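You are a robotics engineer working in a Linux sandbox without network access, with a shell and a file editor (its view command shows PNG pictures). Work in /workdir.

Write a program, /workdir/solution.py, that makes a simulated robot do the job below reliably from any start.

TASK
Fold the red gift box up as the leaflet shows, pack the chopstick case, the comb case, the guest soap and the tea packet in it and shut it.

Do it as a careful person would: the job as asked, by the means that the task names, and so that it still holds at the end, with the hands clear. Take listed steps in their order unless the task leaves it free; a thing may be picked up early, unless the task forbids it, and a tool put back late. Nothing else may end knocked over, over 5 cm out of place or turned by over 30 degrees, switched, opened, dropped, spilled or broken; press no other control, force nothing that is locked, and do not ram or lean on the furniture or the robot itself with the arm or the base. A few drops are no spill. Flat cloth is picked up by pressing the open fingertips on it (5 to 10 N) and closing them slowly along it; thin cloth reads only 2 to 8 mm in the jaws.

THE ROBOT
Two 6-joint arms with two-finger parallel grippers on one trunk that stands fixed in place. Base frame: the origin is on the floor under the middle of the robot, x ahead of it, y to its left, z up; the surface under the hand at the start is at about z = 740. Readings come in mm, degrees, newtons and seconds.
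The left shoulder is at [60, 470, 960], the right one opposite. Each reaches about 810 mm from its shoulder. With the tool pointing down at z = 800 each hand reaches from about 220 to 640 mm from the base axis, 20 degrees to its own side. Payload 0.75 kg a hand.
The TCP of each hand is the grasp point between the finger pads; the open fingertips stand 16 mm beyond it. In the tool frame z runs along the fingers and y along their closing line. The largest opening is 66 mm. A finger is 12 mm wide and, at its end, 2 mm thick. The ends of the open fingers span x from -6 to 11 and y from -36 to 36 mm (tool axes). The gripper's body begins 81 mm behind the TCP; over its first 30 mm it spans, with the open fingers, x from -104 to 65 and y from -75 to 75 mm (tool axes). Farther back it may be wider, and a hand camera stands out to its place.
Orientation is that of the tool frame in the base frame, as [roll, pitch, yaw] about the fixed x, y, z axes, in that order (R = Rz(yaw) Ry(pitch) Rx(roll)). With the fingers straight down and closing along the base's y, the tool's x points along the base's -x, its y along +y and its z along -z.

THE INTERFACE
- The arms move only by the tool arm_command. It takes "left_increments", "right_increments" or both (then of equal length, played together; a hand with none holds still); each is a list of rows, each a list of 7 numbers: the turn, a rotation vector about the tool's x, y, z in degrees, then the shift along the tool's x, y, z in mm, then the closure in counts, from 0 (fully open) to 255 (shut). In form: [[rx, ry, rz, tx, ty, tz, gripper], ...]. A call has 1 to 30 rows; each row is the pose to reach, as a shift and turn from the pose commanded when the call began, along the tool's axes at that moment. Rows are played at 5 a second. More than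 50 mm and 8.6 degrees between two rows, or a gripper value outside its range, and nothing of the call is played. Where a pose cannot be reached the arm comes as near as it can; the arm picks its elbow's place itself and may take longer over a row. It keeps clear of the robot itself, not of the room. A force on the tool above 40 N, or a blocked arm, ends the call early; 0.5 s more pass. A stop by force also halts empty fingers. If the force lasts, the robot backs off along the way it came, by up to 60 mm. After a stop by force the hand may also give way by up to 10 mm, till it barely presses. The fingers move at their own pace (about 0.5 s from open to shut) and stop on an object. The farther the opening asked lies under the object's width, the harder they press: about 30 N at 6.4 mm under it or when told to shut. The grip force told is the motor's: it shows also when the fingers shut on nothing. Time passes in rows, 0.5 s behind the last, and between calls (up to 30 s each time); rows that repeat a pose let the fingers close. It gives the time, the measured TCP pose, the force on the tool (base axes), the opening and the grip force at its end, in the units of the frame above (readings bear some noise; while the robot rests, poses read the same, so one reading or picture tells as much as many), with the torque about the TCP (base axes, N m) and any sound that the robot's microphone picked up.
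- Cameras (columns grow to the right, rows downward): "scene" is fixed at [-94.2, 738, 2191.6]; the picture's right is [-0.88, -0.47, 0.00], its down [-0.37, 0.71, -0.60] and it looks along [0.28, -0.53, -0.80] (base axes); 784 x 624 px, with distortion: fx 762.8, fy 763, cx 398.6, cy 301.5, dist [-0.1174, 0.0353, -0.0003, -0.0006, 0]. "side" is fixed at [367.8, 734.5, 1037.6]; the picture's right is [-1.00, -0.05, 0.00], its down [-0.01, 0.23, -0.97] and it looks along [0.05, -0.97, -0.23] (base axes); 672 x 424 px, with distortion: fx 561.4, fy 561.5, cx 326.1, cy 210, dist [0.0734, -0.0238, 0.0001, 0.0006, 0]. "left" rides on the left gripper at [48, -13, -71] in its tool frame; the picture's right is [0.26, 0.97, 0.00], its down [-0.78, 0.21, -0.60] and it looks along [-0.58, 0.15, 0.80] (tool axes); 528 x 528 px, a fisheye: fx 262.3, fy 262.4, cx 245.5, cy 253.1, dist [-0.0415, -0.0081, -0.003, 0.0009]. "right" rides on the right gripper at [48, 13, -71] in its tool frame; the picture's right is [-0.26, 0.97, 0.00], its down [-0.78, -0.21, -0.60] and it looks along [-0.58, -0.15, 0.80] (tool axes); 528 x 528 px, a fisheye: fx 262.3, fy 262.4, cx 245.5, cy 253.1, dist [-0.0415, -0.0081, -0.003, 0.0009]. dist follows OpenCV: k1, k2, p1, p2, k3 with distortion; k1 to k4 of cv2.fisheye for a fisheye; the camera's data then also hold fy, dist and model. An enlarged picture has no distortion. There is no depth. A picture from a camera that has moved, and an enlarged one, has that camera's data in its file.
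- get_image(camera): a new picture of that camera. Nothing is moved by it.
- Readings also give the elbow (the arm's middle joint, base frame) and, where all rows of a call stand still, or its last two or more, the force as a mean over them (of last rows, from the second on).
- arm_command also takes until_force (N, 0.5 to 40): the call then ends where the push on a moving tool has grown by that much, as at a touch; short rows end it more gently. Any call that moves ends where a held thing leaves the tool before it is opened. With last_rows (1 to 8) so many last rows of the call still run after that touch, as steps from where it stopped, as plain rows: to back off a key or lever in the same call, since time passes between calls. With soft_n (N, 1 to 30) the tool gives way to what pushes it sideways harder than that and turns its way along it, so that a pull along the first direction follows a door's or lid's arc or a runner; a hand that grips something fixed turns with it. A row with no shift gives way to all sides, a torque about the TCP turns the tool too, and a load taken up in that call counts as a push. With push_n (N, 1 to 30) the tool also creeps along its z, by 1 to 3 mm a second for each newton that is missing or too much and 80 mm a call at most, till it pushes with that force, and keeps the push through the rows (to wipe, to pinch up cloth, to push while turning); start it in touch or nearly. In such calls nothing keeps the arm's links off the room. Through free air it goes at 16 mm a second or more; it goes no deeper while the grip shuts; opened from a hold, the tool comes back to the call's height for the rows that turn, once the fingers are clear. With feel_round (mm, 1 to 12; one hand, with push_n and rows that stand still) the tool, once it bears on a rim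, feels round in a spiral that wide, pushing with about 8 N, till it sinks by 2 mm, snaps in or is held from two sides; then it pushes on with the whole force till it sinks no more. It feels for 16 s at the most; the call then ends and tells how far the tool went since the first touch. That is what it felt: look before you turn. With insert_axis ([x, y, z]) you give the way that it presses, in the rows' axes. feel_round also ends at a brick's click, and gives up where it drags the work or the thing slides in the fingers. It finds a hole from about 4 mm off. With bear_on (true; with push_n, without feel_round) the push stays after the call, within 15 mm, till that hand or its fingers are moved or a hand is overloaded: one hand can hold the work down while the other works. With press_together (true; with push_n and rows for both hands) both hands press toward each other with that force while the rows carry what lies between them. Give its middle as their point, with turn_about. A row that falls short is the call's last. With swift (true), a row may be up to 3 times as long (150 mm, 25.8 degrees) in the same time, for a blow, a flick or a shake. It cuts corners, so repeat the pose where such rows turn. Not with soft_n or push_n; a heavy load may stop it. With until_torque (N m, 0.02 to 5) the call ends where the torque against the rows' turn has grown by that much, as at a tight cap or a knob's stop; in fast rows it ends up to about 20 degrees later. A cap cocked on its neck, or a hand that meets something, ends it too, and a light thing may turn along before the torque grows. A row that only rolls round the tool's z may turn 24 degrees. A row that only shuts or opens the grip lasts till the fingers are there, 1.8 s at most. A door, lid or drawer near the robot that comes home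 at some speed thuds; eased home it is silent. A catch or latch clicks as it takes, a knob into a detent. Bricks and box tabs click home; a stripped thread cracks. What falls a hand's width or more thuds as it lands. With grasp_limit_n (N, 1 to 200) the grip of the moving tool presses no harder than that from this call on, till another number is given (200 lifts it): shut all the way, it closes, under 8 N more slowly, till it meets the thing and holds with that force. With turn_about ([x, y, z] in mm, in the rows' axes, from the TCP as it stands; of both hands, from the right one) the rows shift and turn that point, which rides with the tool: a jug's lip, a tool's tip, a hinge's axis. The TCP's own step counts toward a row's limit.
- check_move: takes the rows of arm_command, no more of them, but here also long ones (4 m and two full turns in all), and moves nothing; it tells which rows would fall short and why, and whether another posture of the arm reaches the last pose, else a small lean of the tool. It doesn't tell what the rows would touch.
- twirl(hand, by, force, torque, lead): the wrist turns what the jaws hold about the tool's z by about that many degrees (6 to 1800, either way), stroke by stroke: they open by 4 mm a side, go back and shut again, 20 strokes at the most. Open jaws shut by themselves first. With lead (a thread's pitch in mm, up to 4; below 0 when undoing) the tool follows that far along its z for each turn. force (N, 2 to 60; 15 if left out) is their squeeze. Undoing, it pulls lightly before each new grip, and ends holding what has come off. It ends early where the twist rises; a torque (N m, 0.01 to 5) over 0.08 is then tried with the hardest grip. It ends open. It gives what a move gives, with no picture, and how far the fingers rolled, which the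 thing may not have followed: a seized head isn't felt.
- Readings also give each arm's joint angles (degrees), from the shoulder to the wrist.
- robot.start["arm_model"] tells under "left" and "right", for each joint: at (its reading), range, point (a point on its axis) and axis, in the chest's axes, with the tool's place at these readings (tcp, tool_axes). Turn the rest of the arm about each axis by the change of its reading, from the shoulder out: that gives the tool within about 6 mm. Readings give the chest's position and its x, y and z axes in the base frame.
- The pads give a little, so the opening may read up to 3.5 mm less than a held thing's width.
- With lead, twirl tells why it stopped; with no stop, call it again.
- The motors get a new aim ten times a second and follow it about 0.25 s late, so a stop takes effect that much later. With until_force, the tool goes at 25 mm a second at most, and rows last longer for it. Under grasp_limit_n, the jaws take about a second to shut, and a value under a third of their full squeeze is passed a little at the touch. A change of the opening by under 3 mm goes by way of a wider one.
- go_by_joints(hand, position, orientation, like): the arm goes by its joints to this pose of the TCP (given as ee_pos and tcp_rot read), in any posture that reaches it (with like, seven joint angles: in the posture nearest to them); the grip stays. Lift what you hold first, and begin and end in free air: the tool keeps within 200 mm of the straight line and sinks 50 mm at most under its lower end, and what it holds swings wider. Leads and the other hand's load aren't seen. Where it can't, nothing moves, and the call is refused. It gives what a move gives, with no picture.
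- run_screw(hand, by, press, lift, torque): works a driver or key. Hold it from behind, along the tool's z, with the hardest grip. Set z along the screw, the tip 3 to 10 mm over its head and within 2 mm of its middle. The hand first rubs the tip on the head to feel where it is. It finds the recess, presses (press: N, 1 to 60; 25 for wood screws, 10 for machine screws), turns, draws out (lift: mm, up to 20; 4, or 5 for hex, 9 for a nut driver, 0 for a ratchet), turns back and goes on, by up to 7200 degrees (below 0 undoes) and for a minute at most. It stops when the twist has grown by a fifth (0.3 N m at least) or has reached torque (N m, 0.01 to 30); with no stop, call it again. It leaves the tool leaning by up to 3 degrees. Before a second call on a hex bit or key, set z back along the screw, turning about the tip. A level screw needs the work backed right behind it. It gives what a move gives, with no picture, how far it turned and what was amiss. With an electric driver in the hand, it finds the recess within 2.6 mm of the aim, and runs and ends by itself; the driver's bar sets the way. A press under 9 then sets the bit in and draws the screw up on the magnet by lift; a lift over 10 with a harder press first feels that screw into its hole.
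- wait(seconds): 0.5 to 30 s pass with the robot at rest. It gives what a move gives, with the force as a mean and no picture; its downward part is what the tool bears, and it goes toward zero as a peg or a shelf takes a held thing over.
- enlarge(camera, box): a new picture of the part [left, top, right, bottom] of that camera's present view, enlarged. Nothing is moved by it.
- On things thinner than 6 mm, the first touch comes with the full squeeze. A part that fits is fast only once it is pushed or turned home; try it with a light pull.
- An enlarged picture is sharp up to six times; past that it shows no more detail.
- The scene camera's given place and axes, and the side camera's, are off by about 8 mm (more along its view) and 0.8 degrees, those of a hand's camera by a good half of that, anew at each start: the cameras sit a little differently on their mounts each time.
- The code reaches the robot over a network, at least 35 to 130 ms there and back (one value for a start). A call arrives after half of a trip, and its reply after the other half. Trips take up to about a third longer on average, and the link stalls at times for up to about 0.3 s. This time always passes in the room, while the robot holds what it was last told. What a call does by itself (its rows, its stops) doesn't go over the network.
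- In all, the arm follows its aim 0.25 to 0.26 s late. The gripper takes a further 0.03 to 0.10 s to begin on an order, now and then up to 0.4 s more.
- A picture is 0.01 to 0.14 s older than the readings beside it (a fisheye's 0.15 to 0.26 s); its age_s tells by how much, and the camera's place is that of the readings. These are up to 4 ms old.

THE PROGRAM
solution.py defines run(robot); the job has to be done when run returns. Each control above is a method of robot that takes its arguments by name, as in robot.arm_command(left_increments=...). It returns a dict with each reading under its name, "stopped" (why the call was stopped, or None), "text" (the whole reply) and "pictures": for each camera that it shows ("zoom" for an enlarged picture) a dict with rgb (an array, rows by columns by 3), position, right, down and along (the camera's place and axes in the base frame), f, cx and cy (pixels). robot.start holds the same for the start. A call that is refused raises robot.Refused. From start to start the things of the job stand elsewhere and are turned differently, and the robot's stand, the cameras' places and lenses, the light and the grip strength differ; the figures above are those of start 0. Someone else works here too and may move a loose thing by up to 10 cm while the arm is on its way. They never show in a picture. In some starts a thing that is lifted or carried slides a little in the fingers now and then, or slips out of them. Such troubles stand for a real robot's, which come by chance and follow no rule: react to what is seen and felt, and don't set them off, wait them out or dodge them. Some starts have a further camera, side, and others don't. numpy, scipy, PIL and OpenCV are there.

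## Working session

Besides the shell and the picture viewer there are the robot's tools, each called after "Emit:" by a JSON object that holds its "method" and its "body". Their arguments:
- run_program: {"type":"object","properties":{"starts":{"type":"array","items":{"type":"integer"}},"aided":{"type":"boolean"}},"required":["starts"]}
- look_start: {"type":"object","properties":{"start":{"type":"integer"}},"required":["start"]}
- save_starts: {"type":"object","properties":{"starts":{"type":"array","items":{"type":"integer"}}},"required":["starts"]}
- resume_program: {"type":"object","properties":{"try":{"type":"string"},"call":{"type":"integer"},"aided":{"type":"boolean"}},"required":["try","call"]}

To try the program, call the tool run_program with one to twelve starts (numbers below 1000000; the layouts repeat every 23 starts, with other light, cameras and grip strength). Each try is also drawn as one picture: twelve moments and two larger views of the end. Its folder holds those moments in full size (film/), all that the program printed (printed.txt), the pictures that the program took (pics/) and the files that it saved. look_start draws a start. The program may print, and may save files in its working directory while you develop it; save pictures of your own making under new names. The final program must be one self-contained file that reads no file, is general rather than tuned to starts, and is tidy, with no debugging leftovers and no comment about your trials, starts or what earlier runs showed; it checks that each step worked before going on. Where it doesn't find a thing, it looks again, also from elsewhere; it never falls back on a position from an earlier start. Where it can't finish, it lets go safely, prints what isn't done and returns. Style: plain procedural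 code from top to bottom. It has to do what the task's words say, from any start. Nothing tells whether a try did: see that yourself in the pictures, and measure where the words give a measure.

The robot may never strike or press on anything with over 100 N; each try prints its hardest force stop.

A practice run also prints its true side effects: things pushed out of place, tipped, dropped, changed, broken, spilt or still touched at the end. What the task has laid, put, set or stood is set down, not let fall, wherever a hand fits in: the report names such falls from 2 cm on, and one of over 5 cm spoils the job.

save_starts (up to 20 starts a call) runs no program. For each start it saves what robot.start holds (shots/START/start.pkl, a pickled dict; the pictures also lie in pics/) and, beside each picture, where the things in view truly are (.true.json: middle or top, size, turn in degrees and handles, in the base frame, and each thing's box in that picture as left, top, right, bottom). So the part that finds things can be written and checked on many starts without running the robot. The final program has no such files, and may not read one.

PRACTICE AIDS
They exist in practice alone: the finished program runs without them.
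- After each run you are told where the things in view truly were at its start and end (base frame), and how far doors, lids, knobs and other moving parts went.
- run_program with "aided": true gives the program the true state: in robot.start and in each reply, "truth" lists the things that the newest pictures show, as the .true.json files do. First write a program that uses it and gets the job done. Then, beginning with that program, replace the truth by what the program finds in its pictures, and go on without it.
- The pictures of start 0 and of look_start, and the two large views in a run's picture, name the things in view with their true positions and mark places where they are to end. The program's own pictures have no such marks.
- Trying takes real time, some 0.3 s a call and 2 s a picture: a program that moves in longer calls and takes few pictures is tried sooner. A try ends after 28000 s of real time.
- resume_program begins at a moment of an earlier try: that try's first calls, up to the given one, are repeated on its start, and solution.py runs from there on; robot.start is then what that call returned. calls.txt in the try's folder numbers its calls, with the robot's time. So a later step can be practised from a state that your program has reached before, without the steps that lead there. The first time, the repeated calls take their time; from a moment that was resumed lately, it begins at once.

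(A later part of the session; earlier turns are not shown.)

View /tmp/ends_080.png

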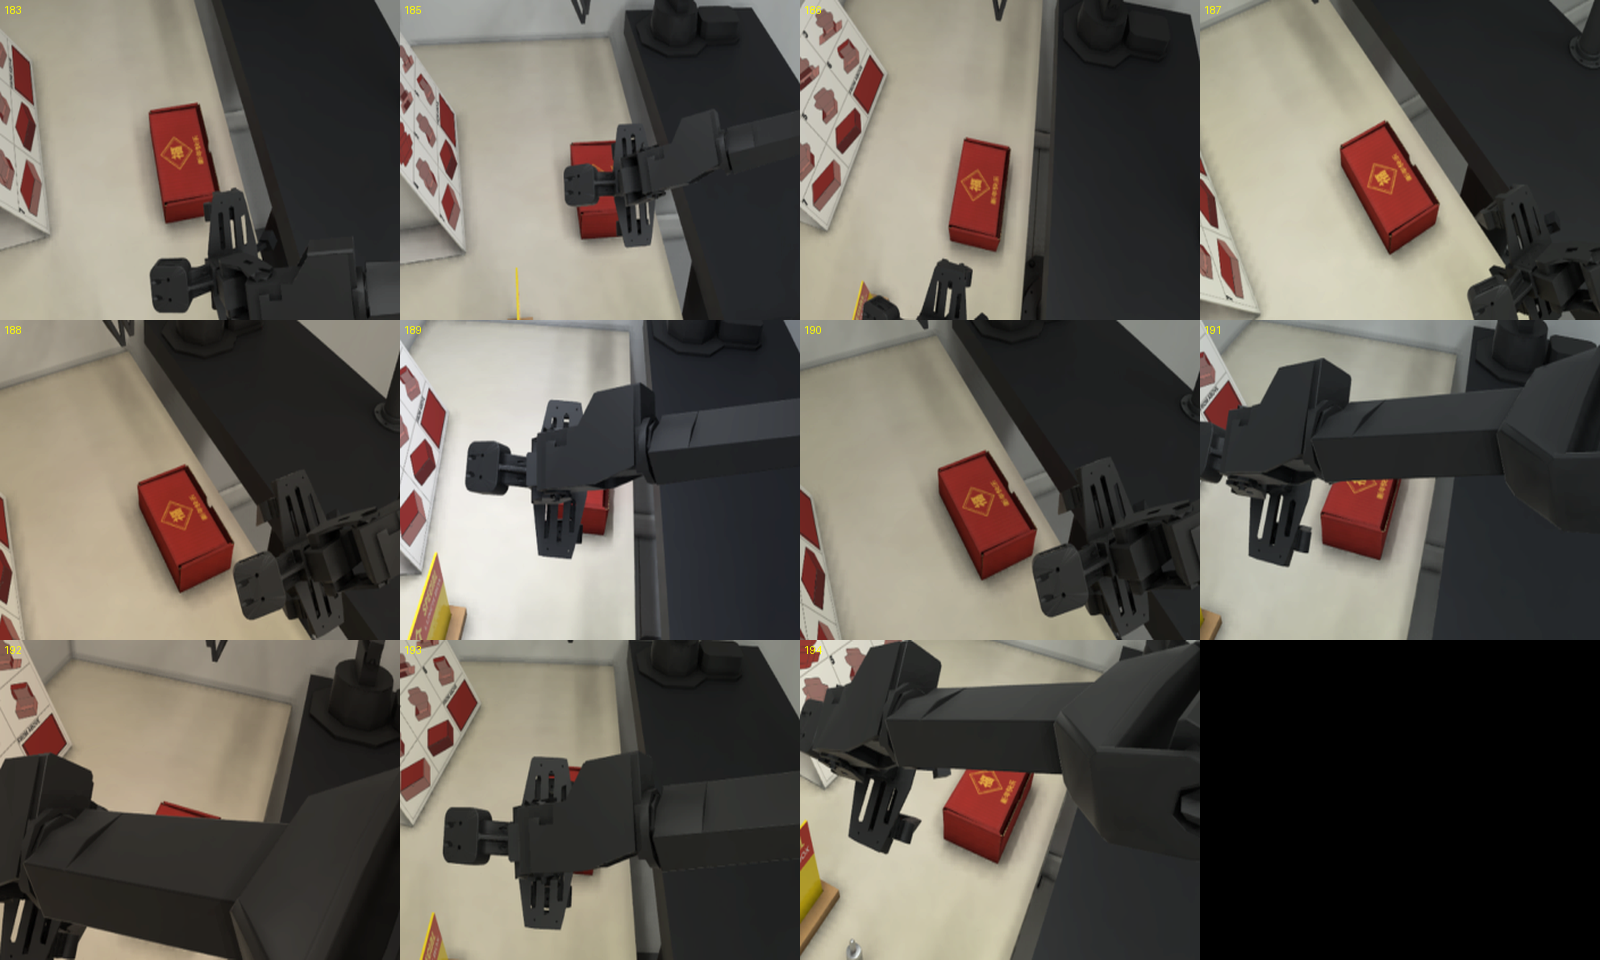

